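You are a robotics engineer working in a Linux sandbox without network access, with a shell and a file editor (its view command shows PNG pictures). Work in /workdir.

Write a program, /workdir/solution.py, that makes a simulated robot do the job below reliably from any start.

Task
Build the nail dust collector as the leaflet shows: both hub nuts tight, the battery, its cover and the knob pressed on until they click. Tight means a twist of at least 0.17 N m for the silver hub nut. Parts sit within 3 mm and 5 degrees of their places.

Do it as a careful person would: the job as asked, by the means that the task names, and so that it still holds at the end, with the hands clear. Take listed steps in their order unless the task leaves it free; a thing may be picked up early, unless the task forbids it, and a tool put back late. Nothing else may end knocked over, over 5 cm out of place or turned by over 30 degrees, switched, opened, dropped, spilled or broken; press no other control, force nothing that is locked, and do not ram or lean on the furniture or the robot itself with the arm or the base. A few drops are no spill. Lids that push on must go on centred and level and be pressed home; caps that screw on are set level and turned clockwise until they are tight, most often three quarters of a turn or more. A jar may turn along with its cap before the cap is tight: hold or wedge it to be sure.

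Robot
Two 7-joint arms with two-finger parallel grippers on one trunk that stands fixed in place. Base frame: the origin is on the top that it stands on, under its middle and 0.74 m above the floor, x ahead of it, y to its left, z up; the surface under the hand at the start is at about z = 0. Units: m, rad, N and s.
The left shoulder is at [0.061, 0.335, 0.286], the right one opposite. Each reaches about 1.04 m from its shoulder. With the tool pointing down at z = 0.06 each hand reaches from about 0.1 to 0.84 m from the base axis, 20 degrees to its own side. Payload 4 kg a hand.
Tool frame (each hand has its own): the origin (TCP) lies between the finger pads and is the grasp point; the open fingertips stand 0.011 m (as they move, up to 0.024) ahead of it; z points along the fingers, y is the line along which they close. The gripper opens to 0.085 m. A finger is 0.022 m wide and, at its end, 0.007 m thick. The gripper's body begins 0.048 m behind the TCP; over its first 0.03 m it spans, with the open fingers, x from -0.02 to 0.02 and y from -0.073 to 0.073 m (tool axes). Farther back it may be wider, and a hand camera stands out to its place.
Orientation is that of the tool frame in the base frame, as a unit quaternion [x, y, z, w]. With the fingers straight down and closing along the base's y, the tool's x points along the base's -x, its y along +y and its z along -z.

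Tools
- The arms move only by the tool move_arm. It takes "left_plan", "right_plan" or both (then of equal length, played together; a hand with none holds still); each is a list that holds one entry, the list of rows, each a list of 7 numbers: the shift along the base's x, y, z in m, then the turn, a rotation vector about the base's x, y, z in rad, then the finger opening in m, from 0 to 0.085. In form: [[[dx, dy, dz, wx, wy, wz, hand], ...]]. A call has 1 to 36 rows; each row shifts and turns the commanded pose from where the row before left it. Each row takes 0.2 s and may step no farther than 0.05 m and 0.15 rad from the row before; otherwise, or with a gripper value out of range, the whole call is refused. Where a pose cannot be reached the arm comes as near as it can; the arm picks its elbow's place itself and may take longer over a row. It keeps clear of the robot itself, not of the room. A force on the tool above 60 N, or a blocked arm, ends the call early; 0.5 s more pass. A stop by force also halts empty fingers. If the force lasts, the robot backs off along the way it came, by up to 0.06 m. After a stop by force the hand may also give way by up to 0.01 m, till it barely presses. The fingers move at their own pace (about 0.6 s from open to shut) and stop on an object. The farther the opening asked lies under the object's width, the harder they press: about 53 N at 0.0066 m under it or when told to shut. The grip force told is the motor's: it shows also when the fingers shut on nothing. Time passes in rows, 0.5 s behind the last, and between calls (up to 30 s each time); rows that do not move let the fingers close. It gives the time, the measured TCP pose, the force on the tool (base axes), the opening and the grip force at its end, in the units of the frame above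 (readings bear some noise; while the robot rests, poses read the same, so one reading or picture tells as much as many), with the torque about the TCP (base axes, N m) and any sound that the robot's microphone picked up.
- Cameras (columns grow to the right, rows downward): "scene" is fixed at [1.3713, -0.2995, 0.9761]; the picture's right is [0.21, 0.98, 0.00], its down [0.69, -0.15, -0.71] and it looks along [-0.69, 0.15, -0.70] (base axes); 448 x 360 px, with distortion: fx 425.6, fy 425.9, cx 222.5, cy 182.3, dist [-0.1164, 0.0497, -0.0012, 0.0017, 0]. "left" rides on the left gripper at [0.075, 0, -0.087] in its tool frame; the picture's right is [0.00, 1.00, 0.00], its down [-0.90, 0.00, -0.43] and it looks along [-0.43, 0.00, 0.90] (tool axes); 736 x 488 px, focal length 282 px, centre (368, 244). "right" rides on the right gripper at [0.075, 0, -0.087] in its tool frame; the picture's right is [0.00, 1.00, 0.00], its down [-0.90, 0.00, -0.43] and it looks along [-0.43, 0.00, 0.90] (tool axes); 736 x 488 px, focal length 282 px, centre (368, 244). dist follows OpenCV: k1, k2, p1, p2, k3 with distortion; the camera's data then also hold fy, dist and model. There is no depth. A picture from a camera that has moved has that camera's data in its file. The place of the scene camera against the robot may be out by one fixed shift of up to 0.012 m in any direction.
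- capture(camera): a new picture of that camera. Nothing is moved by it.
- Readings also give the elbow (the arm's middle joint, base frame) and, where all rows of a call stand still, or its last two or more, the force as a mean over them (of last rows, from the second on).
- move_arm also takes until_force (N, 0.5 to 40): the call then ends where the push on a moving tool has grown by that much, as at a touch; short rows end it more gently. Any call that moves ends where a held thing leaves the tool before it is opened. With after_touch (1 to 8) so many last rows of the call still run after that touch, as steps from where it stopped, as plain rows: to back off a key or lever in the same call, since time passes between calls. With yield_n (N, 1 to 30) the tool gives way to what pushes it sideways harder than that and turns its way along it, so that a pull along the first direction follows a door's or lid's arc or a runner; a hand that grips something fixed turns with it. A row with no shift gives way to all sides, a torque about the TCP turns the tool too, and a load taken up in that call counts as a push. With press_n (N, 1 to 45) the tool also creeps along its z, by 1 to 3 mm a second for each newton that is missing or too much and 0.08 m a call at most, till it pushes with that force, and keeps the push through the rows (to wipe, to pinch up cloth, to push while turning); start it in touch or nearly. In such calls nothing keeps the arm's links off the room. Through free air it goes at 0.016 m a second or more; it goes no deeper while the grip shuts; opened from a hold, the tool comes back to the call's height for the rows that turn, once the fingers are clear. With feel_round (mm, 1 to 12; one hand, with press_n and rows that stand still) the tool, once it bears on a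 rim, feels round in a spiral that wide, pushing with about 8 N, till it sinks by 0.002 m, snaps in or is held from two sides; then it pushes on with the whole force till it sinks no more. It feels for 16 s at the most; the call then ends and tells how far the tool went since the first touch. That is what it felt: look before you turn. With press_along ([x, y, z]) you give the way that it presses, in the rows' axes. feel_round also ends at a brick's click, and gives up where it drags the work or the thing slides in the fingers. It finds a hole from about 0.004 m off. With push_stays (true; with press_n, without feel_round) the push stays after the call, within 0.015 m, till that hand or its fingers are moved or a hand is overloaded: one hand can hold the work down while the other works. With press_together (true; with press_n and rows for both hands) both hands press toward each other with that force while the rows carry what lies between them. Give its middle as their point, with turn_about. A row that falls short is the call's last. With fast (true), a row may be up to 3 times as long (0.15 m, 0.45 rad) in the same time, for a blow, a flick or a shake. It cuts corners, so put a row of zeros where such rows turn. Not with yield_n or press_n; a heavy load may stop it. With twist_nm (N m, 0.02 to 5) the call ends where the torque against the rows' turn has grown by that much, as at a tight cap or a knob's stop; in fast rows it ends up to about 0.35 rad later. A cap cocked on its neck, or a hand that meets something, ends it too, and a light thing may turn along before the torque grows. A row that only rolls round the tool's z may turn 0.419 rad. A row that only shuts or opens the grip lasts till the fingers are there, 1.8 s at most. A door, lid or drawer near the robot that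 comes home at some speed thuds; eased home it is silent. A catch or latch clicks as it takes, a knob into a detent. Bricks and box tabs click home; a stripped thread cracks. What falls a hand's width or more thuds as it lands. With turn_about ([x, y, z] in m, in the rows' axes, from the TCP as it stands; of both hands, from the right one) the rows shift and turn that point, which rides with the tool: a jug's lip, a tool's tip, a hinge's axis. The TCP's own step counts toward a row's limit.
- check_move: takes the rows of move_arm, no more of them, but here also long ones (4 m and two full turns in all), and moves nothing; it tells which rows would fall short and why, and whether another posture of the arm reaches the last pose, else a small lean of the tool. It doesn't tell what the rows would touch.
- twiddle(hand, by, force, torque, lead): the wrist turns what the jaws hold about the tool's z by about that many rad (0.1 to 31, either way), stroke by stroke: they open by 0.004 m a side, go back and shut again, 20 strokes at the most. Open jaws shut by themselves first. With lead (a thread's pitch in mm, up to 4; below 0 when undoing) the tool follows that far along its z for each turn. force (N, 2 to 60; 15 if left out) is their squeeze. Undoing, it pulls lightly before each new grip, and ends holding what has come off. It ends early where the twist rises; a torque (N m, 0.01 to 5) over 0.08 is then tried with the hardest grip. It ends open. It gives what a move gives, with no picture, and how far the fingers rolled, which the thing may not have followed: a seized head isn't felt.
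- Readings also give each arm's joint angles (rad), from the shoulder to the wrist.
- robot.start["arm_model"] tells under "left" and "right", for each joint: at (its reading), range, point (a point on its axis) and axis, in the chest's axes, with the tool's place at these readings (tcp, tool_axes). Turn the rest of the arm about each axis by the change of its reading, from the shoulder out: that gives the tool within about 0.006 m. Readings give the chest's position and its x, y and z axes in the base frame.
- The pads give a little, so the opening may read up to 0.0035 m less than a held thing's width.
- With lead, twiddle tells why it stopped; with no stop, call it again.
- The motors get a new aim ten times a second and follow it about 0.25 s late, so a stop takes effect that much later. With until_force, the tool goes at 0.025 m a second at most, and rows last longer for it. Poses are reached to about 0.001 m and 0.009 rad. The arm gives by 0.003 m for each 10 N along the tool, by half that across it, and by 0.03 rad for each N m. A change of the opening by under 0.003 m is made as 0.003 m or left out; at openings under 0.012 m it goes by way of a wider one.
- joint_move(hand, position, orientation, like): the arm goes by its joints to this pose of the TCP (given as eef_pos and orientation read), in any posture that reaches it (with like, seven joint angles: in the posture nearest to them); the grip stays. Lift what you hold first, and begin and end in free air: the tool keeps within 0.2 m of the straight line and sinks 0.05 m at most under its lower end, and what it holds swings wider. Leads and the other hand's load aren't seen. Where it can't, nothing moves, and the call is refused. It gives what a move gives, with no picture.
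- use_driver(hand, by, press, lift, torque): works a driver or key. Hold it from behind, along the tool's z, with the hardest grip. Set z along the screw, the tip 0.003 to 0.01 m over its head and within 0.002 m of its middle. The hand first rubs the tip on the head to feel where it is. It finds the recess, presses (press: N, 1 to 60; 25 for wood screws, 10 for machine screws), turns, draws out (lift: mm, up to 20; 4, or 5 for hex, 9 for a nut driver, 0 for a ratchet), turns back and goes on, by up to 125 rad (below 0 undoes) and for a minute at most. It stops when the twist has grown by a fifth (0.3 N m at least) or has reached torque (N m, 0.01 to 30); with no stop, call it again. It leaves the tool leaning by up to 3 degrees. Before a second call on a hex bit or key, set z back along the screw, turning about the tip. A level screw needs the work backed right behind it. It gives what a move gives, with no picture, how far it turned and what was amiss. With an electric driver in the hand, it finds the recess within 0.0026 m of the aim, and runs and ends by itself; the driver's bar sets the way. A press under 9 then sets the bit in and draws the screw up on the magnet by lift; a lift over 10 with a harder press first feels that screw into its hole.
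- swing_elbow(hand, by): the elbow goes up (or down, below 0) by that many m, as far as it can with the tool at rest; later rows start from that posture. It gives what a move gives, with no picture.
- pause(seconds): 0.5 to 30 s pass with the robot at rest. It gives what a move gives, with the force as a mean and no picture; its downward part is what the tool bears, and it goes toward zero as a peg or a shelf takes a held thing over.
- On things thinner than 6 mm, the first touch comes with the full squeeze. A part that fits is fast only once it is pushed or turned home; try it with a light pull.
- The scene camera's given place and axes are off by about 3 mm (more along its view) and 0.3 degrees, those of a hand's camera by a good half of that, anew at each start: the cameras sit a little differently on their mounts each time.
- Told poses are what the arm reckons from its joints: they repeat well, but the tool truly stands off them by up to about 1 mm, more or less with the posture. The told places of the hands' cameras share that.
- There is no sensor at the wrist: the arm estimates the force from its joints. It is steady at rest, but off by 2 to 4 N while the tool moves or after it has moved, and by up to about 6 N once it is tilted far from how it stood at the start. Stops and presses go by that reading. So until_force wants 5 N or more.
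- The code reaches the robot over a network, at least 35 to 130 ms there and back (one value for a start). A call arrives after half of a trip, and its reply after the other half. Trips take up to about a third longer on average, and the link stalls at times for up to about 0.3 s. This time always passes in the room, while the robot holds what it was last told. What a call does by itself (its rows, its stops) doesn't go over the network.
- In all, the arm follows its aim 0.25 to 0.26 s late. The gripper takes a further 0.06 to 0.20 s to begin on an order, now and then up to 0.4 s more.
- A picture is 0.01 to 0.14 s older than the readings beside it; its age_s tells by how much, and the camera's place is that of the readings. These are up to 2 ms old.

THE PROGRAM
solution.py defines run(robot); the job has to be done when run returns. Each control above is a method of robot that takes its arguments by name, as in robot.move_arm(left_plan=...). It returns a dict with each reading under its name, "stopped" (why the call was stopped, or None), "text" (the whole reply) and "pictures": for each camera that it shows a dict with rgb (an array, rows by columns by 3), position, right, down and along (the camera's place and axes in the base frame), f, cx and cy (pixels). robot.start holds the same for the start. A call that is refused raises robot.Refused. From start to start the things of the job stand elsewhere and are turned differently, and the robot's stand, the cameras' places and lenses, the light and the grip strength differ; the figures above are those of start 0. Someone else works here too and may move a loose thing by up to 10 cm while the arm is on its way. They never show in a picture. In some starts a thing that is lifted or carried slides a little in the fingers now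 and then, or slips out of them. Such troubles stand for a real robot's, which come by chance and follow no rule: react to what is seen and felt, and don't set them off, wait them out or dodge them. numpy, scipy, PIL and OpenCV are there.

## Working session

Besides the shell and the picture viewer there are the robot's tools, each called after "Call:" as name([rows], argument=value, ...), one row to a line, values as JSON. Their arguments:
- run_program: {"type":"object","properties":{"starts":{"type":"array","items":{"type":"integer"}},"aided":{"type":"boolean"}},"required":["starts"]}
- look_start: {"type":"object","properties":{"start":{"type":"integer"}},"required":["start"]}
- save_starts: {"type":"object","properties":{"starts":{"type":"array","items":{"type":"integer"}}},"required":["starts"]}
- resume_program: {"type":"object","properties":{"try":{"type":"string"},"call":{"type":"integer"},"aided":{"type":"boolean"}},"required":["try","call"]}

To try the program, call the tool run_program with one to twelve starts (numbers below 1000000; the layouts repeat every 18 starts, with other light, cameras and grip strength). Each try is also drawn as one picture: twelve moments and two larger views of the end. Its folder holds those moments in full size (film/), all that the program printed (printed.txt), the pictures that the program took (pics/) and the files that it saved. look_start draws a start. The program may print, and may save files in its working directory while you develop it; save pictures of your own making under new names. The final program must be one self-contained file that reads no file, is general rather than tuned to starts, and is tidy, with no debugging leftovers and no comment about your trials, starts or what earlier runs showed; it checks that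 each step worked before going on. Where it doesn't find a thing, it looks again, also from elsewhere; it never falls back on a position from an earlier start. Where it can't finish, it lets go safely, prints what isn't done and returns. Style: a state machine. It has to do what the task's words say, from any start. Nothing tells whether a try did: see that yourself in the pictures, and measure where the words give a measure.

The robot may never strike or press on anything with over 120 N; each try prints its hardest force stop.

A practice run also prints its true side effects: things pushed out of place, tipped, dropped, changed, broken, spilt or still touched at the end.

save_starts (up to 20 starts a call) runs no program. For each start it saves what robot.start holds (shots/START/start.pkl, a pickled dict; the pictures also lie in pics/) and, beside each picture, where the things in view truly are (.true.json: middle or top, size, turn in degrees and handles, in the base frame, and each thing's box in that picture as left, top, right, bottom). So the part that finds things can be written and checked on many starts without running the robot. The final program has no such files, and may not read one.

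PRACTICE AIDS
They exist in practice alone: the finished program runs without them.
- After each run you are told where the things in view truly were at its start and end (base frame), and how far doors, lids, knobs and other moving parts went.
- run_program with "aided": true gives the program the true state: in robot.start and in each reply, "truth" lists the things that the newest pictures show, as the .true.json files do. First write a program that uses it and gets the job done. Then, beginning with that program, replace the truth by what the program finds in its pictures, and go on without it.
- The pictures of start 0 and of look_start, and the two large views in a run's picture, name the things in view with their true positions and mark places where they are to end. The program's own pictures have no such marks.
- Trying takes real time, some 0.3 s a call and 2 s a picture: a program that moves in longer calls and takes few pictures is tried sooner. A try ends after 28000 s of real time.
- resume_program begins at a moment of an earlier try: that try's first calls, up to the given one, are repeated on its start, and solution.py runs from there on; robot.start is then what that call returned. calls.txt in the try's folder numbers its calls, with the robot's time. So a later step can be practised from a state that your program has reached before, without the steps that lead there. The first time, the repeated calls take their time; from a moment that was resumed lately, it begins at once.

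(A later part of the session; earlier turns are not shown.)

```bash
cd /workdir; cat src/arm.py src/plan.py; cat dv.py vt.py xh.py
```

```text
# ---------------------------------------------------------------- the arm

OPEN = 85 * MM
WRIST = 0.31
FLIP = np.diag([1.0, -1.0, -1.0])
MOUNT = frame((0.075, 0, -0.0875), turn((0, -25.48 * DEG, 0)) @ turn(90 * DEG * UP))


def tool_pose(position, heading, lean=0.0):
    """The tool pointing down with its camera towards the heading, leaning about its closing axis."""
    return frame(position, turn(heading * UP) @ FLIP @ turn((0, lean, 0)))


def heading_and_lean(tool):
    axis = np.cross(-UP, tool[:3, 2])
    size = np.linalg.norm(axis)
    tilt = axis / max(size, 1e-9) * np.arctan2(size, -tool[2, 2])
    upright = turn(-tilt) @ tool[:3, :3]
    return np.arctan2(upright[1, 0], upright[0, 0]), upright.T @ tilt


class Arm:
    """One arm with its gripper and camera."""

    def __init__(self, robot, side):
        self.robot, self.side = robot, side
        self.sense = 1 if side == "right" else -1
        self.shoulder = np.multiply(robot.start["arm_model"][side]["point"][0], (1, 1, 0)) + robot.start["chest position"]
        self.opening, self.mount = OPEN, MOUNT
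        self.read(robot.start)

    def read(self, reply):
        axes = Rotation.from_quat(reply[self.side + "_orientation"]).as_matrix()
        self.tool = frame(reply[self.side + "_eef_pos"], axes)
        self.force = np.array(reply[self.side + "_force"])
        self.width = reply[self.side + "_gripper_width"]
        self.joints = reply[self.side + "_joint angles"]
        return reply

    def view_of(self, reply):
        return View(reply["pictures"][self.side], self.tool, self.mount, self.width)

    def look(self):
        self.read(self.robot.pause(seconds=0.5))
        return self.view_of(self.robot.capture(camera=self.side))

    def wrist(self, tool):
        return tool[:3, 3] - WRIST * tool[:3, 2] - self.shoulder

    def stretch(self, tool):
        return np.linalg.norm(self.wrist(tool))

    def bearing(self, tool):
        return np.arctan2(*self.wrist(tool)[1::-1])

    def roll(self, tool):
        """The last joint's turn: zero where the camera is on the side away from the shoulder."""
        return wrap(heading_and_lean(tool)[0] - self.bearing(tool))

    def play(self, steps, **options):
        """Run steps of shift and turn; gives the last reply."""
        rows = [[*map(float, step), float(self.opening)] for step in steps]
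        for first in range(0, len(rows), 36):
            reply = self.read(self.robot.move_arm(**{self.side + "_plan": [rows[first:first + 36]]}, **options))
            if reply["stopped"]:
                break
        return reply

    def steps_to(self, goal, pace):
        (heading, lean), (last_heading, last_lean) = heading_and_lean(self.tool), heading_and_lean(goal)
        sweep = wrap(last_heading - heading)
        roll = self.sense * self.joints[6] + sweep - wrap(self.bearing(goal) - self.bearing(self.tool))
        sweep -= 2 * np.pi * np.round(roll / (2 * np.pi))
        shift = goal[:3, 3] - self.tool[:3, 3]
        count = int(1 + max(np.linalg.norm(shift) / pace, np.hypot(sweep, np.linalg.norm(last_lean - lean)) / 0.14))
        axes = [turn((heading + share * sweep) * UP) @ FLIP @ turn(lean + share * (last_lean - lean))
                for share in np.linspace(0, 1, count + 1)]
        return [np.r_[shift / count, rotvec_of(after @ before.T)] for before, after in zip(axes, axes[1:])]

    def move(self, goal, pace=0.04, **options):
        return self.play(self.steps_to(goal, pace), **options)

    def slide(self, shift, pace=0.02, **options):
        count = int(1 + np.linalg.norm(shift) / pace)
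        return self.play([np.r_[np.divide(shift, count), 0, 0, 0]] * count, **options)

    def settle(self, goal):
        """Close in on a pose in small steps, against the friction of the joints."""
        for gain in (1.0, 0.7, 0.7, 0.5, 0.5):
            shift, twist = goal[:3, 3] - self.tool[:3, 3], rotvec_of(goal[:3, :3] @ self.tool[:3, :3].T)
            if np.linalg.norm(shift * (1, 1, 0.4)) < 0.3 * MM and np.linalg.norm(twist) < 0.006:
                break
            reply = self.play([gain * step for step in self.steps_to(goal, 0.01)] + [np.zeros(6)] * 3)
            if reply["stopped"]:
                return reply

    def grip(self, opening):
        self.opening = float(np.clip(opening, 0, OPEN))
        return self.play([np.zeros(6)] * 2)

    def take_posture(self, goal):
        """Go to a pose with the elbow up and the joints near the middle of their ranges."""
        like = [self.sense * self.bearing(goal), 0.5, 0.0, 1.3, 0.0, 1.3, self.sense * self.roll(goal)]
        return self.read(self.robot.joint_move(
            hand=self.side, position=goal[:3, 3].tolist(),
            orientation=Rotation.from_matrix(goal[:3, :3]).as_quat().tolist(), like=[float(q) for q in like]))

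# ---------------------------------------------------------------- choosing grasps

STRETCH = (0.29, 0.70)
LEANS = np.array([0, 4, -4, 8, -8, 12, -12, 16, -16, 20, -20, 25, -25]) * DEG
CAMERA_BLOCK = (0.06, 0, 0.08, 0.06, 0, -0.13, -0.068)


def gripper_points(opening):
    points = []
    for cx, cy, width, depth, _, back, front in gripper_blocks(opening) + [CAMERA_BLOCK]:
        spans = ((cx - width / 2, cx + width / 2), (cy - depth / 2, cy + depth / 2))
        xs, ys = np.meshgrid(*(np.linspace(a, b, 2 + int((b - a) / 0.008)) for a, b in spans))
        points += [np.c_[xs.ravel(), ys.ravel(), np.full(xs.size, z)] for z in (front, (front + back) / 2)]
    return np.vstack(points)


def clearance(points, obstacles):
    """The least distance from points, and all above them, to things that stand on the board."""
    least = 1.0
    for shape, pose in obstacles:
        local = apply(inverse(pose), points)
        local = local[np.hypot(local[:, 0], local[:, 1]) < shape.radius + 0.02]
        for block in shape.solids if len(local) else ():
            aside, above = rounded_distance(local[:, 0], local[:, 1], block), local[:, 2] - block[6]
            least = min(least, np.maximum(aside, above).min())
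    return least


def turns_of(shape):
    """The turns that leave a shape as it is."""
    return np.arange(0, 2 * np.pi - 1e-6, shape.period or 15 * DEG)


def strain(arm, tool, opening, obstacles):
    """The cost of working at a tool pose; infinite where the arm or the fingers have no room."""
    roll = abs(arm.roll(tool))
    if roll > 2.2 or not STRETCH[0] < arm.stretch(tool) < STRETCH[1]:
        return np.inf
    room = clearance(apply(tool, gripper_points(opening)), obstacles)
    return 0.1 * roll ** 2 + (max(0, 8 * MM - room) / (4 * MM)) ** 2 if room > 1 * MM else np.inf


class Grasp:
    """The tool's pose on a part, with the width between the pads there."""

    def __init__(self, grip, spin, lean):
        x, y, tip, heading, width, cost = grip
        axes = tool_pose((0, 0, 0), heading * DEG, lean)[:3, :3]
        self.width = width * MM
        tips = np.array([x, y, tip + 11 * abs(np.sin(lean))]) * MM
        self.tool = level(0, 0, 0, spin) @ frame(tips - fingertip_lead(self.width) * axes[:, 2], axes)
        self.cost = cost + abs(lean) / (8 * DEG)
        self.ajar = min(self.width + 12 * MM, OPEN)


def best_seat(arm, shape, seat, in_part, opening, obstacles):
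    """The cheapest of the seat's equivalent turns, as (cost, pose)."""
    poses = [seat @ level(0, 0, 0, spin) for spin in turns_of(shape)]
    return min(((strain(arm, pose @ in_part, opening, obstacles), pose) for pose in poses), key=lambda entry: entry[0])


def plan_grasp(arm, shape, pose, seat, obstacles):
    """The grasp that suits both the part's place and its seat, or None."""
    grasps = [Grasp((x, y, tip, heading + half, width, cost), spin, lean)
              for x, y, tip, heading, width, cost in shape.grips
              for half in ((0, 180) if x or y else (0,)) for spin in turns_of(shape) for lean in LEANS]
    best, best_cost = None, np.inf
    for grasp in sorted(grasps, key=lambda grasp: grasp.cost):
        if grasp.cost >= best_cost:
            break
        cost = grasp.cost + strain(arm, pose @ grasp.tool, grasp.ajar, obstacles)
        if cost < best_cost:
            cost += best_seat(arm, shape, seat, grasp.tool, grasp.ajar, obstacles)[0]
        if cost < best_cost:
            best, best_cost = grasp, cost
    return best
import pickle,glob,json
from vt import mont,gam
exec(open('src/geom.py').read()); exec(open('src/kit.py').read()); exec(open('src/vision.py').read()); exec(open('src/search.py').read())
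np.set_printoptions(precision=2,suppress=True,linewidth=160)
_a=np.radians(25.48)
MOUNT0=frame([0.075,0,-0.0875],np.array([[0,1,0],[-np.cos(_a),0,-np.sin(_a)],[-np.sin(_a),0,np.cos(_a)]]).T)
def oldview(f,off=(-1.35e-3,-.3e-3,.25e-3),mount=MOUNT0):
    d=pickle.load(open(f,'rb')); p=d['pic']
    Rc=Rotation.from_matrix(np.array([p['right'],p['down'],p['along']]).T).as_matrix()
    return View(p,frame(p['position']-off,Rc)@inverse(MOUNT0),mount,d['last']['right_gripper_width'])
def overlay(view,items,size=660,half=None,g=0.75,centre=None):
    pts=[]
    for shape,pose,*o in items:
        s=EdgeSearch(view,shape,pose,o[0] if o else (),3)
        if len(s.points): pts.append(s.pixels)
    allp=np.vstack(pts) if pts else np.array([[0,0],[736,488.]])
    ref=pts[0] if pts else allp
    lo,hi=ref.min(0),ref.max(0); c=(lo+hi)/2; r=(hi-lo).max()/2+12
    if half: r=half
    if centre is not None: c=np.array(centre,float)
    k=size/2/r; M=np.array([[k,0,size/2-k*c[0]],[0,k,size/2-k*c[1]]])
    im=gam(cv2.warpAffine(np.clip(view.image[:,:,::-1],0,255).astype(np.uint8),M,(size,size),flags=cv2.INTER_CUBIC),g)
    for p in allp@M[:,:2].T+M[:,2]: cv2.circle(im,(int(round(p[0]*16)),int(round(p[1]*16))),17,(0,0,255),-1,cv2.LINE_AA,4)
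    return im
def orthov(view,pose,z,half,size=660,g=0.75,grid=5):
    res=2*half/size; a=(np.arange(size)-size/2+.5)*res; U,V=np.meshgrid(a,-a)
    uv=view.project(apply(pose,np.c_[U.ravel(),V.ravel(),np.full(size*size,z)]))[0].reshape(size,size,2)
    im=gam(np.clip(view.sample(uv)[:,:,::-1],0,255).astype(np.uint8),g)
    for m in np.arange(-200,200,grid):
        x=int(round(size/2+m*MM/res-.5))
        if 0<=x<size:
            L=10 if m%(2*grid)==0 else 5
            cv2.line(im,(x,0),(x,L),(0,0,255)); cv2.line(im,(0,x),(L,x),(0,0,255))
            if L==10: cv2.putText(im,str(m),(x-8,22),0,.33,(0,0,255)); cv2.putText(im,str(-m),(12,x+3),0,.33,(0,0,255))
    return im
def newview(f,mount=MOUNT0,h='right'):
    d=pickle.load(open(f,'rb')); l=d['last']
    return View(d['pic'],frame(l[h+'_eef_pos'],Rotation.from_quat(l[h+'_orientation']).as_matrix()),mount,l[h+'_gripper_width'])
class S_: pass
def mk(outl,blocks,h,sp=2):
    s=S_(); P=[rounded_outline(*np.array(o[:6],float)*MM,sp*MM) for o in outl]
    s.points=np.vstack([p[0] for p in P]); s.tangents=np.vstack([p[1] for p in P]); s.weights=np.ones(len(s.points))
    s.ids=np.concatenate([np.full(len(p[0]),i) for i,p in enumerate(P)])
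    s.blocks=np.array(blocks,float).reshape(-1,7)*MM; s.height=h*MM; s.outl=outl; return s
def refine(views,poses,shape,free,spread=0.6):
    """per outline: solve cx,cy,w,d,z"""
    out=[]
    S=[EdgeSearch(v,shape,p,(),3) for v,p in zip(views,poses)]
    for j,o in enumerate(shape.outl):
        A=[];b=[];W=[]
        for s,p in zip(S,poses):
            if not len(s.points): continue
            miss,w,slope,local=s.match(p,spread); m=shape.ids[s.index]==j
            own=(slope@(s.view.camera[:3,:3].T@p[:3,:3]))[m]*MM; q=s.points[m]/MM-(o[0],o[1],0)
            if o[2]==o[3]==2*o[4]:
                A.append(np.c_[own[:,:2],(own[:,:2]*q[:,:2]).sum(1)/o[2],0*q[:,0],own[:,2]])
            else: A.append(np.c_[own[:,:2],own[:,0]*np.sign(q[:,0])/2,own[:,1]*np.sign(q[:,1])/2,own[:,2]])
            b.append(miss[m]);W.append(w[m])
        A=np.vstack(A);b=np.concatenate(b);W=np.concatenate(W)
        f=np.array([c in free[j] for c in 'xywdz']); A=A*f
        d=np.linalg.solve(A.T@(A*W[:,None])+np.eye(5),A.T@(W*b))
        n=list(o); circ=o[2]==o[3]==2*o[4]
        n[0]+=d[0];n[1]+=d[1];n[2]+=d[2];n[3]+=d[3];n[5]+=d[4]
        if circ: n[3]=n[2];n[4]=n[2]/2
        out.append((tuple(n),W.mean() if len(W) else 0,len(W)))
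    return out
NAMES={'dust collector base':BASE,'fan motor':MOTOR,'fan impeller':IMPELLER,'silver hub nut':NUT,'orange battery pack':BATTERY,'speed knob':KNOB,'battery cover':COVER,'fan shroud':SHROUD,'pleated dust filter':FILTER,'steel grille':GRILLE,'wrist rest':REST}
def startview(s,h):
    d=pickle.load(open(f'shots/{s}/start.pkl','rb'))
    return View(d['pictures'][h],frame(d[h+'_eef_pos'],Rotation.from_quat(d[h+'_orientation']).as_matrix()),MOUNT0,0.085)
def truth(s):
    T={}
    for c in ('scene','left','right'):
        for t in json.load(open(f'shots/{s}/pics/000_{c}.true.json'))['things']:
            if t['name'] in NAMES: T[t['name'],tuple(t['centre'])]=(NAMES[t['name']],level(*t['centre'][:2],.008,t['yaw']*DEG))
    return list(T.values())
exec(open('src/arm.py').read()); exec(open('src/plan.py').read())
def kept(f):
    d=pickle.load(open(f,'rb')); v=View.__new__(View); v.__dict__.update(d.pop('view')); v.image=v.image.astype(np.float32); return v,d
def P(pose): return np.r_[pose[:3,3]/MM,np.degrees(yaw_of(pose)),np.degrees(tilt_of(pose))]
def zoom(view,point,half,size=440,g=0.7):
    c=view.project(np.array([point]))[0][0]; k=size/2/half
    M=np.array([[k,0,size/2-k*c[0]],[0,k,size/2-k*c[1]]])
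    return gam(cv2.warpAffine(np.clip(view.image[:,:,::-1],0,255).astype(np.uint8),M,(size,size),flags=cv2.INTER_CUBIC),g)
import numpy as np, cv2, pickle
def proj(pic,P):
    d=np.atleast_2d(P)-pic['position']; z=d@pic['along']
    return np.c_[pic['cx']+pic['f']*(d@pic['right'])/z,pic['cy']+pic['f']*(d@pic['down'])/z]
def load(f): return pickle.load(open(f,'rb'))
def crop(pic,P,half,size=440):
    uv=proj(pic,P)[0]; r=half*pic['f']/np.linalg.norm(np.array(P)-pic['position'])
    s=size/(2*r); M=np.array([[s,0,size/2-s*uv[0]],[0,s,size/2-s*uv[1]]])
    return cv2.warpAffine(pic['rgb'][:,:,::-1],M,(size,size),flags=cv2.INTER_CUBIC)
def ortho(pic,c,yaw,z,half,res):
    n=int(2*half/res); g=(np.arange(n)-n/2+.5)*res; U,V=np.meshgrid(g,-g)
    P=np.c_[c[0]+np.cos(yaw)*U.ravel()-np.sin(yaw)*V.ravel(),c[1]+np.sin(yaw)*U.ravel()+np.cos(yaw)*V.ravel(),np.full(n*n,z)]
    uv=proj(pic,P).astype(np.float32).reshape(n,n,2)
    return cv2.remap(pic['rgb'][:,:,::-1],uv[...,0],uv[...,1],cv2.INTER_CUBIC)
def gam(im,g=0.6): return (255*(im/255.)**g).astype(np.uint8)
def mont(ims,cols,f='v/a.png'):
    ims=list(ims)
    while len(ims)%cols: ims.append(np.zeros_like(ims[0]))
    cv2.imwrite(f,np.vstack([np.hstack(ims[i:i+cols]) for i in range(0,len(ims),cols)]))

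import pickle
np.set_printoptions(precision=2,suppress=True,linewidth=170)
NAMES={'dust collector base':BASE,'fan motor':MOTOR,'fan impeller':IMPELLER,'silver hub nut':NUT,'orange battery pack':BATTERY,'speed knob':KNOB,'battery cover':COVER,'fan shroud':SHROUD,'pleated dust filter':FILTER,'steel grille':GRILLE,'wrist rest':REST}
class Spy:
    def __init__(s,r,n=0): s.r=r; s.start=r.start; s.n=n; s.Refused=r.Refused; s.log=open('log.txt','w')
    def __getattr__(s,k):
        f=getattr(s.r,k)
        def g(**kw):
            s.n+=1; r=f(**kw); s.last=r
            s.log.write(f"--- {s.n} {k} { {a:(b if 'plan' not in a else (len(b[0]),np.round(np.sum(b[0],0)[:6],4).tolist(),b[0][-1][6])) for a,b in kw.items()} }\n"+'\n'.join(l for l in r['text'].split('\n') if not l.startswith(IDLE) and not l.startswith('chest'))+'\n'); s.log.flush()
            return r
        return g
IDLE='left'
def P(pose): return np.r_[pose[:3,3]/MM,np.degrees(yaw_of(pose)),np.degrees(tilt_of(pose))]
def keep(name,view,**kw):
    view.image=view.image.astype(np.uint8); pickle.dump(dict(view=view.__dict__,**kw),open(name+'.pkl','wb')); view.image=view.image.astype(np.float32)
def cam_at(arm,xy,z,heading,back):
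    t=tool_pose((0,0,0),heading)
    return shifted(t,np.r_[xy,z]+back*t[:3,0]-(t@MOUNT)[:3,3])
def at_z(t,z): return frame((t[0,3],t[1,3],z),t[:3,:3])
def travel(arm,goal,z,pace=0.04):
    if arm.tool[2,3]<z-0.002: arm.move(at_z(arm.tool,z),0.02)
    arm.move(at_z(goal,max(z,goal[2,3])),pace)
    if goal[2,3]<z: arm.move(goal,0.02)

def restore(robot,f,n):
    st=pickle.load(open(f,'rb')); robot=Spy(robot,n); arm=Arm.__new__(Arm); arm.__dict__.update(st['arm']); arm.robot=robot; arm.read(robot.start)
    return robot,arm,st
def extra(r): return [l[:150] for l in r['text'].split('\n') if not l.startswith(('left','right','chest','time_s'))]
```

```bash
cd /workdir; cat x7.py; echo ------; cat x8.py; echo -----; cat x5.py; cat t.py; ls runs runs/008_start0 | head -150
```

```text
import time
STEPS=[None]*6+[(BATTERY,(-40,-72),26),(KNOB,(60,-72),37),(COVER,(-40,-72),None),(SHROUD,(0,5),34),(FILTER,(-44.5,5),101),(FILTER,(44.5,5),101),(GRILLE,(0,5),101),(REST,(0,76),42)]
def run(robot):
    robot,arm,st=restore(robot,'/workdir/v/st6.pkl',220)
    base=st['base']; by={s.name:s for s in NAMES.values()}; world=[[by[n],p,d] for n,p,d in st['world']]; seated=st['seated']
    T0=time.time()
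    def rep(tag,r): print(tag,robot.n,'t',r['time_s'],round(time.time()-T0),'p',apply(inverse(base),arm.tool[:3,3])/MM,'F',arm.force,'tz',r['right_ft_torque'][2],'w',arm.width,r['right_gripper_force'],extra(r))
    for x,torques in ((44.5,(0.25,0.25,0.35)),(-44.5,(0.3,))):
        p=apply(base,np.array([x,5,58+2+23.7])*MM); goal=tool_pose(p,arm.bearing(tool_pose(p,0)))
        arm.opening=0.036; travel(arm,shifted(goal,0.02*UP),0.13); arm.grip(0.036); arm.move(goal,0.01); arm.settle(goal)
        for tq in torques:
            rep(f'TW{tq}',arm.read(robot.twiddle(hand='right',by=6.0,force=15,torque=tq,lead=1.0)))
            arm.move(goal,0.01); arm.settle(goal)
        if x<0:
            rep('grip',arm.grip(0.012))
            for i in range(24):
                r=arm.play([np.r_[0,0,0,0,0,-0.025]]+[np.zeros(6)]*2); print('  ',i,round(heading_and_lean(arm.tool)[0],3),r['right_ft_torque'][2],extra(r))
            arm.grip(0.036)
        arm.slide(0.04*UP); arm.grip(OPEN)
        v=arm.look(); b2,s=fit([v],BASE,base,reach=8); print('base',P(b2)-P(base),round(s,2)); base=b2; keep(f'nut_{x>0}',v,base=base)
    for k,(shape,xy,entry) in list(enumerate(STEPS))[6:]:
        pickle.dump(dict(n=robot.n,arm={a:b for a,b in arm.__dict__.items() if a!='robot'},base=base,world=[(w[0].name,w[1],w[2]) for w in world],k=k,seated=seated),open(f'state_{k}.pkl','wb'))
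        if entry is None: entry=seated[BATTERY.name]+24
        w=[w for w in world if w[0] is shape and not w[2]][0]
        others=[(BASE,base)]+[(o[0],o[1]) for o in world if o is not w]
        low={BATTERY:12,KNOB:28,COVER:26,SHROUD:26,FILTER:74,GRILLE:95,REST:40}[shape]
        seat=base@level(xy[0]*MM,xy[1]*MM,low*MM)
        g=plan_grasp(arm,shape,w[1],seat,others)
        if g is None: print('NO GRASP',shape.name); g=plan_grasp(arm,shape,w[1],seat,[])
        print('==',k,shape.name,'call',robot.n,'cost',round(g.cost,2),g.width)
        safe=0.17
        arm.opening=OPEN
        travel(arm,shifted(w[1]@g.tool,0.06*UP),safe)
        v=arm.look(); pose,s=fit([v],shape,w[1],others=others,reach=6)
        if shape.period==0: pose=level(*pose[:3,3],yaw_of(w[1]))
        print('seen',P(pose),P(pose)-P(w[1]),round(s,2)); keep(f'pick_{k}',v,pose=pose)
        arm.grip(g.ajar)
        arm.move(shifted(pose@g.tool,0.022*UP),0.02)
        r=arm.move(pose@g.tool,0.005,until_force=10); arm.settle(pose@g.tool)
        arm.grip(max(0,g.width-7*MM)); print('grip',r['stopped'],arm.width,robot.last['right_gripper_force'],arm.force,P(inverse(pose@g.tool)@arm.tool))
        held=inverse(arm.tool)@pose; held[1,3]=inverse(g.tool)[1,3]
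        arm.slide(0.02*UP,0.01); v=arm.look(); keep(f'held_{k}',v,held=held); print('lifted',arm.force,arm.width)
        seat=best_seat(arm,shape,seat,inverse(held),g.ajar,others)[1] if shape is not REST else best_seat(arm,shape,seat,inverse(held),g.ajar,[])[1]
        rel=inverse(base)@seat; rel[2,3]=entry*MM
        travel(arm,shifted(base@rel,0.012*UP)@inverse(held),0.14+(inverse(held))[2,3],0.03)
        v=arm.look(); b2,s=fit([v],BASE,base,others=others[1:]+[(shape,v.tool@held)],reach=4); print('base',P(b2)-P(base),round(s,2))
        h2,s2=fit([v],shape,v.tool@held,reach=4); print('held',P(h2)-P(v.tool@held),round(s2,2)); keep(f'over_{k}',v,held=held,base=b2)
        if s>.6 and gap_between(b2,base)<1.2*MM: base=b2
        goal=shifted(base@rel,0.002*UP)@inverse(held); arm.settle(goal); print('settled',(arm.tool[:3,3]-goal[:3,3])/MM)
        z=lambda: (inverse(base)@arm.tool@held)[2,3]/MM
        depth=z()-low+(12 if shape is not REST else -0)+(0 if shape is not REST else 2.5)
        r=arm.slide(-depth*MM*UP,0.002,until_force=10)
        print('down',extra(r),'z',round(z(),1),arm.force,(arm.tool[:2,3]-goal[:2,3])/MM)
        keep(f'down_{k}',arm.look(),held=held,base=base); print('   z',round(z(),1),arm.force)
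        seated[shape.name]=z(); w[1]=arm.tool@held; w[2]=True
        arm.grip(g.ajar); print('open',arm.force)
        arm.slide(0.04*UP)
        if shape in (BATTERY,KNOB,COVER,REST):
            top=apply(w[1],shape.top*UP)
            arm.grip(0); t=tool_pose(top+(0.0243+0.004)*UP,heading_and_lean(arm.tool)[0]); arm.move(t,0.02); arm.settle(t)
            z=lambda: apply(inverse(base),arm.tool[:3,3])[2]/MM-24.3-shape.top/MM
            r=arm.slide(-0.02*UP,0.0015,until_force=6); print('touch',round(z(),1),arm.force,extra(r))
            for i in range(14):
                r=arm.play([np.r_[0,0,-0.0015,0,0,0]]+[np.zeros(6)]*2); print('   press',round(z(),1),arm.force,extra(r))
                if arm.force[2]>(42 if shape is not REST else 12): break
            arm.slide(0.03*UP,0.01); arm.move(shifted(t,0.0*UP),0.01)
            r=arm.slide(-0.02*UP,0.0015,until_force=6); print('touch again',round(z(),1),arm.force,extra(r))
            seated[shape.name]=z(); w[1][2,3]=BOARD_TOP+z()*MM
            arm.slide(0.04*UP)
        arm.slide(0.02*UP); arm.grip(OPEN); keep(f'after_{k}',arm.look(),base=base,pose=w[1])
    arm.slide(0.1*UP); keep('end',arm.look(),base=base)
    print('end call',robot.n,round(time.time()-T0))
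------
import time
STEPS=[None]*6+[(BATTERY,(-40,-72),26),(KNOB,(60,-72),37),(COVER,(-40,-72),None),(SHROUD,(0,5),34),(FILTER,(-44.5,5),101),(FILTER,(44.5,5),101),(GRILLE,(0,5),101),(REST,(0,76),42)]
def run(robot):
    robot,arm,st=restore(robot,'/workdir/v/st6.pkl',220)
    base=st['base']; by={s.name:s for s in NAMES.values()}; world=[[by[n],p,d] for n,p,d in st['world']]; seated=st['seated']
    T0=time.time()
    def rep(tag,r): print(tag,robot.n,'t',r['time_s'],round(time.time()-T0),'p',apply(inverse(base),arm.tool[:3,3])/MM,'F',arm.force,'tz',r['right_ft_torque'][2],'w',arm.width,r['right_gripper_force'],extra(r))
    def tr(*names):
        arm.look(); return [(t['name'][-6:],t['centre'],t['yaw'],t['tilt']) for t in robot.last['truth'] if any(n in t['name'] for n in names)]
    for x,torques in ((44.5,(0.17,0.25,0.32,0.45,0.7,1.1)),):
        p=apply(base,np.array([x,5,58+2+23.7])*MM); goal=tool_pose(p,arm.bearing(tool_pose(p,0)))
        arm.opening=0.036; travel(arm,shifted(goal,0.02*UP),0.13); arm.grip(0.036); arm.move(goal,0.01); arm.settle(goal)
        print(tr('nut','base'))
        for tq in torques:
            rep(f'TW{tq}',arm.read(robot.twiddle(hand='right',by=4.0 if tq<.2 else 1.5,force=15,torque=tq,lead=1.0)))
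            print('     ',tr('nut','base','motor'))
            arm.move(goal,0.01)
        arm.slide(0.04*UP); arm.grip(OPEN)
        v=arm.look(); b2,s=fit([v],BASE,base,reach=10); print('base',P(b2)-P(base),round(s,2)); base=b2
    for k,(shape,xy,entry) in list(enumerate(STEPS))[6:9]:
        pickle.dump(dict(n=robot.n,arm={a:b for a,b in arm.__dict__.items() if a!='robot'},base=base,world=[(w[0].name,w[1],w[2]) for w in world],k=k,seated=seated),open(f'state_{k}.pkl','wb'))
        if entry is None: entry=seated[BATTERY.name]+24
        w=[w for w in world if w[0] is shape and not w[2]][0]
        others=[(BASE,base)]+[(o[0],o[1]) for o in world if o is not w]
        low={BATTERY:12,KNOB:28,COVER:26,SHROUD:26,FILTER:74,GRILLE:95,REST:40}[shape]
        seat=base@level(xy[0]*MM,xy[1]*MM,low*MM)
        g=plan_grasp(arm,shape,w[1],seat,others)
        if g is None: print('NO GRASP',shape.name); g=plan_grasp(arm,shape,w[1],seat,[])
        print('==',k,shape.name,'call',robot.n,'cost',round(g.cost,2),g.width)
        safe=0.17
        arm.opening=OPEN
        travel(arm,shifted(w[1]@g.tool,0.06*UP),safe)
        v=arm.look(); pose,s=fit([v],shape,w[1],others=others,reach=6)
        if shape.period==0: pose=level(*pose[:3,3],yaw_of(w[1]))
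        print('seen',P(pose),P(pose)-P(w[1]),round(s,2)); keep(f'pick_{k}',v,pose=pose)
        arm.grip(g.ajar)
        arm.move(shifted(pose@g.tool,0.022*UP),0.02)
        r=arm.move(pose@g.tool,0.005,until_force=10); arm.settle(pose@g.tool)
        arm.grip(max(0,g.width-7*MM)); print('grip',r['stopped'],arm.width,robot.last['right_gripper_force'],arm.force,P(inverse(pose@g.tool)@arm.tool))
        held=inverse(arm.tool)@pose; held[1,3]=inverse(g.tool)[1,3]
        arm.slide(0.02*UP,0.01); v=arm.look(); keep(f'held_{k}',v,held=held); print('lifted',arm.force,arm.width)
        seat=best_seat(arm,shape,seat,inverse(held),g.ajar,others)[1] if shape is not REST else best_seat(arm,shape,seat,inverse(held),g.ajar,[])[1]
        rel=inverse(base)@seat; rel[2,3]=entry*MM
        travel(arm,shifted(base@rel,0.012*UP)@inverse(held),0.14+(inverse(held))[2,3],0.03)
        v=arm.look(); b2,s=fit([v],BASE,base,others=others[1:]+[(shape,v.tool@held)],reach=4); print('base',P(b2)-P(base),round(s,2))
        h2,s2=fit([v],shape,v.tool@held,reach=4); print('held',P(h2)-P(v.tool@held),round(s2,2)); keep(f'over_{k}',v,held=held,base=b2)
        if s>.6 and gap_between(b2,base)<1.2*MM: base=b2
        goal=shifted(base@rel,0.002*UP)@inverse(held); arm.settle(goal); print('settled',(arm.tool[:3,3]-goal[:3,3])/MM)
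        z=lambda: (inverse(base)@arm.tool@held)[2,3]/MM
        depth=z()-low+(12 if shape is not REST else -0)+(0 if shape is not REST else 2.5)
        r=arm.slide(-depth*MM*UP,0.002,until_force=10)
        print('down',extra(r),'z',round(z(),1),arm.force,(arm.tool[:2,3]-goal[:2,3])/MM)
        keep(f'down_{k}',arm.look(),held=held,base=base); print('   z',round(z(),1),arm.force)
        seated[shape.name]=z(); w[1]=arm.tool@held; w[2]=True
        arm.grip(g.ajar); print('open',arm.force)
        arm.slide(0.04*UP)
        if shape in (BATTERY,KNOB,COVER,REST):
            top=apply(w[1],shape.top*UP)
            arm.grip(0); t=tool_pose(top+(0.0243+0.004)*UP,heading_and_lean(arm.tool)[0]); arm.move(t,0.02); arm.settle(t)
            z=lambda: apply(inverse(base),arm.tool[:3,3])[2]/MM-24.3-shape.top/MM
            r=arm.slide(-0.02*UP,0.0015,until_force=6); print('touch',round(z(),1),arm.force,extra(r))
            for f in (15,22,30,37,45):
                r=arm.play([np.zeros(6)]*8,press_n=f); print('   press',f,r['time_s'],round(z(),1),arm.force,extra(r))
                if 'heard' in r: print(repr(r['heard']))
            print(tr('battery','knob'))
            arm.slide(0.03*UP,0.01); arm.move(shifted(t,0.0*UP),0.01)
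            r=arm.slide(-0.02*UP,0.0015,until_force=6); print('touch again',round(z(),1),arm.force,extra(r))
            seated[shape.name]=z(); w[1][2,3]=BOARD_TOP+z()*MM
            arm.slide(0.04*UP)
        arm.slide(0.02*UP); arm.grip(OPEN); keep(f'after_{k}',arm.look(),base=base,pose=w[1])
    arm.slide(0.1*UP); keep('end',arm.look(),base=base)
    print('end call',robot.n,round(time.time()-T0))
-----

import pickle
np.set_printoptions(precision=2,suppress=True,linewidth=170)
NAMES={'dust collector base':BASE,'fan motor':MOTOR,'fan impeller':IMPELLER,'silver hub nut':NUT,'orange battery pack':BATTERY,'speed knob':KNOB,'battery cover':COVER,'fan shroud':SHROUD,'pleated dust filter':FILTER,'steel grille':GRILLE,'wrist rest':REST}
class Spy:
    def __init__(s,r,n=0): s.r=r; s.start=r.start; s.n=n; s.Refused=r.Refused; s.log=open('log.txt','w')
    def __getattr__(s,k):
        f=getattr(s.r,k)
        def g(**kw):
            s.n+=1; r=f(**kw); s.last=r
            s.log.write(f"--- {s.n} {k} { {a:(b if 'plan' not in a else (len(b[0]),np.round(np.sum(b[0],0)[:6],4).tolist(),b[0][-1][6])) for a,b in kw.items()} }\n"+'\n'.join(l for l in r['text'].split('\n') if not l.startswith(IDLE) and not l.startswith('chest'))+'\n'); s.log.flush()
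            return r
        return g
IDLE='left'
def P(pose): return np.r_[pose[:3,3]/MM,np.degrees(yaw_of(pose)),np.degrees(tilt_of(pose))]
def keep(name,view,**kw):
    view.image=view.image.astype(np.uint8); pickle.dump(dict(view=view.__dict__,**kw),open(name+'.pkl','wb')); view.image=view.image.astype(np.float32)
def cam_at(arm,xy,z,heading,back):
    t=tool_pose((0,0,0),heading)
    return shifted(t,np.r_[xy,z]+back*t[:3,0]-(t@MOUNT)[:3,3])
def at_z(t,z): return frame((t[0,3],t[1,3],z),t[:3,:3])
def travel(arm,goal,z,pace=0.04):
    if arm.tool[2,3]<z-0.002: arm.move(at_z(arm.tool,z),0.02)
    arm.move(at_z(goal,max(z,goal[2,3])),pace)
    if goal[2,3]<z: arm.move(goal,0.02)
STEPS=[(MOTOR,(-44.5,5),26),(MOTOR,(44.5,5),26),(IMPELLER,(-44.5,5),None),(IMPELLER,(44.5,5),None),(NUT,(-44.5,5),None),(NUT,(44.5,5),None),(BATTERY,(-40,-72),26),(KNOB,(60,-72),37),(COVER,(-40,-72),None),(SHROUD,(0,5),34),(FILTER,(-44.5,5),101),(FILTER,(44.5,5),101),(GRILLE,(0,5),101),(REST,(0,76),42)]
RESUME=None
UNTIL=6
def run(robot):
    if RESUME:
        st=pickle.load(open(RESUME,'rb')); robot=Spy(robot,st['n']); arm=Arm.__new__(Arm); arm.__dict__.update(st['arm']); arm.robot=robot; arm.read(robot.start)
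        base=st['base']; by={s.name:s for s in NAMES.values()}; world=[[by[n],p,d] for n,p,d in st['world']]; k0=st['k']; seated=st['seated']
    else:
        robot=Spy(robot); k0=0; seated={}
        world=[[NAMES[t['name']],level(*t['centre'][:2],BOARD_TOP,t['yaw']*DEG),False] for t in robot.start['truth'] if t['name'] in NAMES]
        base=[w for w in world if w[0] is BASE][0][1]; world=[w for w in world if w[0] is not BASE]
        arm=Arm(robot,'right'); other=Arm(robot,'left')
        other.move(tool_pose((0.3,0.45,0.36),0.9+np.pi))
        az=arm.bearing(tool_pose(base[:3,3],0))
        arm.take_posture(cam_at(arm,base[:2,3],0.36,az,0.05))
        views=[]
        for dz,z,back in ((1.7,.26,.04),(0.6,.19,.07),(-.6,.26,.04),(-1.7,.19,.07)):
            arm.move(cam_at(arm,base[:2,3],z,az+dz,back)); views.append(arm.look())
        others=[(w[0],w[1]) for w in world]
        base,s=fit(views,BASE,base,others=others,reach=10,mount_slack=np.array([3*MM]*3+[.5*DEG]*3))
        arm.mount=views[0].mount; print('cal',P(base),s,(inverse(MOUNT)@arm.mount)[:3,3]/MM)
        for i,v in enumerate(views): keep(f'cal_{i}',v,base=base)
    for k,(shape,xy,entry) in list(enumerate(STEPS))[k0:UNTIL]:
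        pickle.dump(dict(n=robot.n,arm={a:b for a,b in arm.__dict__.items() if a!='robot'},base=base,world=[(w[0].name,w[1],w[2]) for w in world],k=k,seated=seated),open(f'state_{k}.pkl','wb'))
        if entry is None: entry=seated.get(BATTERY.name,10)+24 if shape is COVER else seated['motor']+57
        w=[w for w in world if w[0] is shape and not w[2]][0]
        others=[(BASE,base)]+[(o[0],o[1]) for o in world if o is not w]
        low={MOTOR:10,IMPELLER:36,NUT:entry-6,BATTERY:10,KNOB:28,COVER:26,SHROUD:26,FILTER:72,GRILLE:95,REST:37}[shape]
        seat=base@level(xy[0]*MM,xy[1]*MM,low*MM)
        g=plan_grasp(arm,shape,w[1],seat,others); print('==',k,shape.name,'call',robot.n,'cost',round(g.cost,2),g.width)
        safe=0.155
        arm.opening=OPEN
        travel(arm,shifted(w[1]@g.tool,0.06*UP),safe)
        v=arm.look(); pose,s=fit([v],shape,w[1],others=others,reach=6)
        if shape.period==0: pose=level(*pose[:3,3],yaw_of(w[1]))
        print('seen',P(pose),P(pose)-P(w[1]),round(s,2)); keep(f'pick_{k}',v,pose=pose)
        arm.opening=g.ajar
        arm.move(shifted(pose@g.tool,(shape.top-g.tool[2,3]+0.03)*UP) if shape is not MOTOR else shifted(pose@g.tool,0.02*UP),0.02); arm.grip(g.ajar)
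        r=arm.move(pose@g.tool,0.005,until_force=10); arm.settle(pose@g.tool)
        arm.grip(max(0,g.width-7*MM)); print('grip',r['stopped'],arm.width,robot.last['right_gripper_force'],arm.force,P(inverse(pose@g.tool)@arm.tool))
        held=inverse(arm.tool)@pose; held[1,3]=inverse(g.tool)[1,3]
        arm.slide(0.02*UP,0.01); v=arm.look(); keep(f'held_{k}',v,held=held); print('lifted',arm.force,arm.width)
        seat=best_seat(arm,shape,seat,inverse(held),g.ajar,others)[1]
        rel=inverse(base)@seat; rel[2,3]=entry*MM
        travel(arm,shifted(base@rel,0.012*UP)@inverse(held),0.135+(inverse(held))[2,3],0.03)
        v=arm.look(); b2,s=fit([v],BASE,base,others=others[1:]+[(shape,v.tool@held)],reach=4); print('base',P(b2)-P(base),round(s,2))
        h2,s=fit([v],shape,v.tool@held,reach=4); print('held',P(h2)-P(v.tool@held),round(s,2)); keep(f'over_{k}',v,held=held,base=b2)
        base=b2
        goal=shifted(base@rel,0.002*UP)@inverse(held); arm.settle(goal); print('settled',(arm.tool[:3,3]-goal[:3,3])/MM)
        z=lambda: (inverse(base)@arm.tool@held)[2,3]/MM
        depth=z()-low+(8 if shape is not REST else 0)
        r=arm.slide(-depth*MM*UP,0.0015,until_force=10)
        print('down',r['stopped'],'z',round(z(),1),arm.force,(arm.tool[:2,3]-goal[:2,3])/MM)
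        keep(f'down_{k}',arm.look(),held=held,base=base); print('   z',round(z(),1),arm.force)
        seated[shape.name]=z(); w[1]=arm.tool@held; w[2]=True
        if shape is NUT:
            for i in range(3):
                r=robot.twiddle(hand='right',by=12.0,force=15,torque=0.22,lead=1.0); arm.read(r); print('TW',r['stopped'],r['text'][:300].replace('\n',' | '),'z',round(z(),1))
                keep(f'tw_{k}_{i}',arm.look(),held=held,base=base)
                if r['stopped']: break
        arm.grip(g.ajar); print('open',arm.force)
        arm.slide(0.06*UP); arm.grip(OPEN); keep(f'after_{k}',arm.look(),base=base,pose=w[1])
    k=UNTIL
    pickle.dump(dict(n=robot.n,arm={a:b for a,b in arm.__dict__.items() if a!='robot'},base=base,world=[(w[0].name,w[1],w[2]) for w in world],k=k,seated=seated),open(f'state_{k}.pkl','wb')); print('end call',robot.n)
exec(open('dv.py').read())
import collections,time
D=collections.defaultdict(lambda:[[],[],[],[]])
for s in range(18):
    T=truth(s); bp=[p for sh,p in T if sh is BASE][0]; line=[]
    for h in ('left','right'):
        v=startview(s,h)
        for sh in NAMES.values():
            t0=time.time()
            F=detect(v,sh,.008,(.5,0),.5,others=[] if sh is BASE else [(BASE,bp)]); D[sh.name][3].append(time.time()-t0)
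            mine=[p for a,p in T if a is sh]
            def ok(q,p): return gap_between(p,q)<.012 and (not sh.period or abs(wrap(yaw_of(p)-yaw_of(q),sh.period))<8*DEG)
            for p in mine:
                vis=v.sees(apply(p,sh.face),[(a,b) for a,b in T if b is not p]).mean()
                r=max([r for r,q in F if ok(q,p)],default=0)
                if vis>.9: D[sh.name][0].append(r)
                if sh is BASE: line.append((round(vis,2),round(r,2),round(max([r for r,q in F if not ok(q,p)],default=0),2)))
            for r,q in F:
                if not any(ok(q,p) for p in mine): D[sh.name][1 if not any(gap_between(q,p)<.03 for a,p in T) else 2].append(r)
    print(s,np.array(line).ravel())
for k,a in D.items(): print(k.ljust(14),len(a[0]),'true',np.sort(a[0])[:6],'false',np.sort(a[1])[-3:],'other',np.sort(a[2])[-3:],round(np.mean(a[3]),2))
runs:
002_start1
003_start1
004_start1
005_start1
006_start1
007_start9
008_start0
009_start0
010_start0
011_start0

runs/008_start0:
after_0.pkl
after_1.pkl
after_2.pkl
after_3.pkl
after_4.pkl
after_5.pkl
cal_0.pkl
cal_1.pkl
cal_2.pkl
cal_3.pkl
calls.txt
down_0.pkl
down_1.pkl
down_2.pkl
down_3.pkl
down_4.pkl
down_5.pkl
film
film.png
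held_0.pkl
held_1.pkl
held_2.pkl
held_3.pkl
held_4.pkl
held_5.pkl
log.txt
over_0.pkl
over_1.pkl
over_2.pkl
over_3.pkl
over_4.pkl
over_5.pkl
pick_0.pkl
pick_1.pkl
pick_2.pkl
pick_3.pkl
pick_4.pkl
pick_5.pkl
pics
printed.txt
solution.py
state_0.pkl
state_1.pkl
state_2.pkl
state_3.pkl
state_4.pkl
state_5.pkl
state_6.pkl
tw_4_0.pkl
tw_4_1.pkl
tw_4_2.pkl
tw_5_0.pkl
tw_5_1.pkl
tw_5_2.pkl
```

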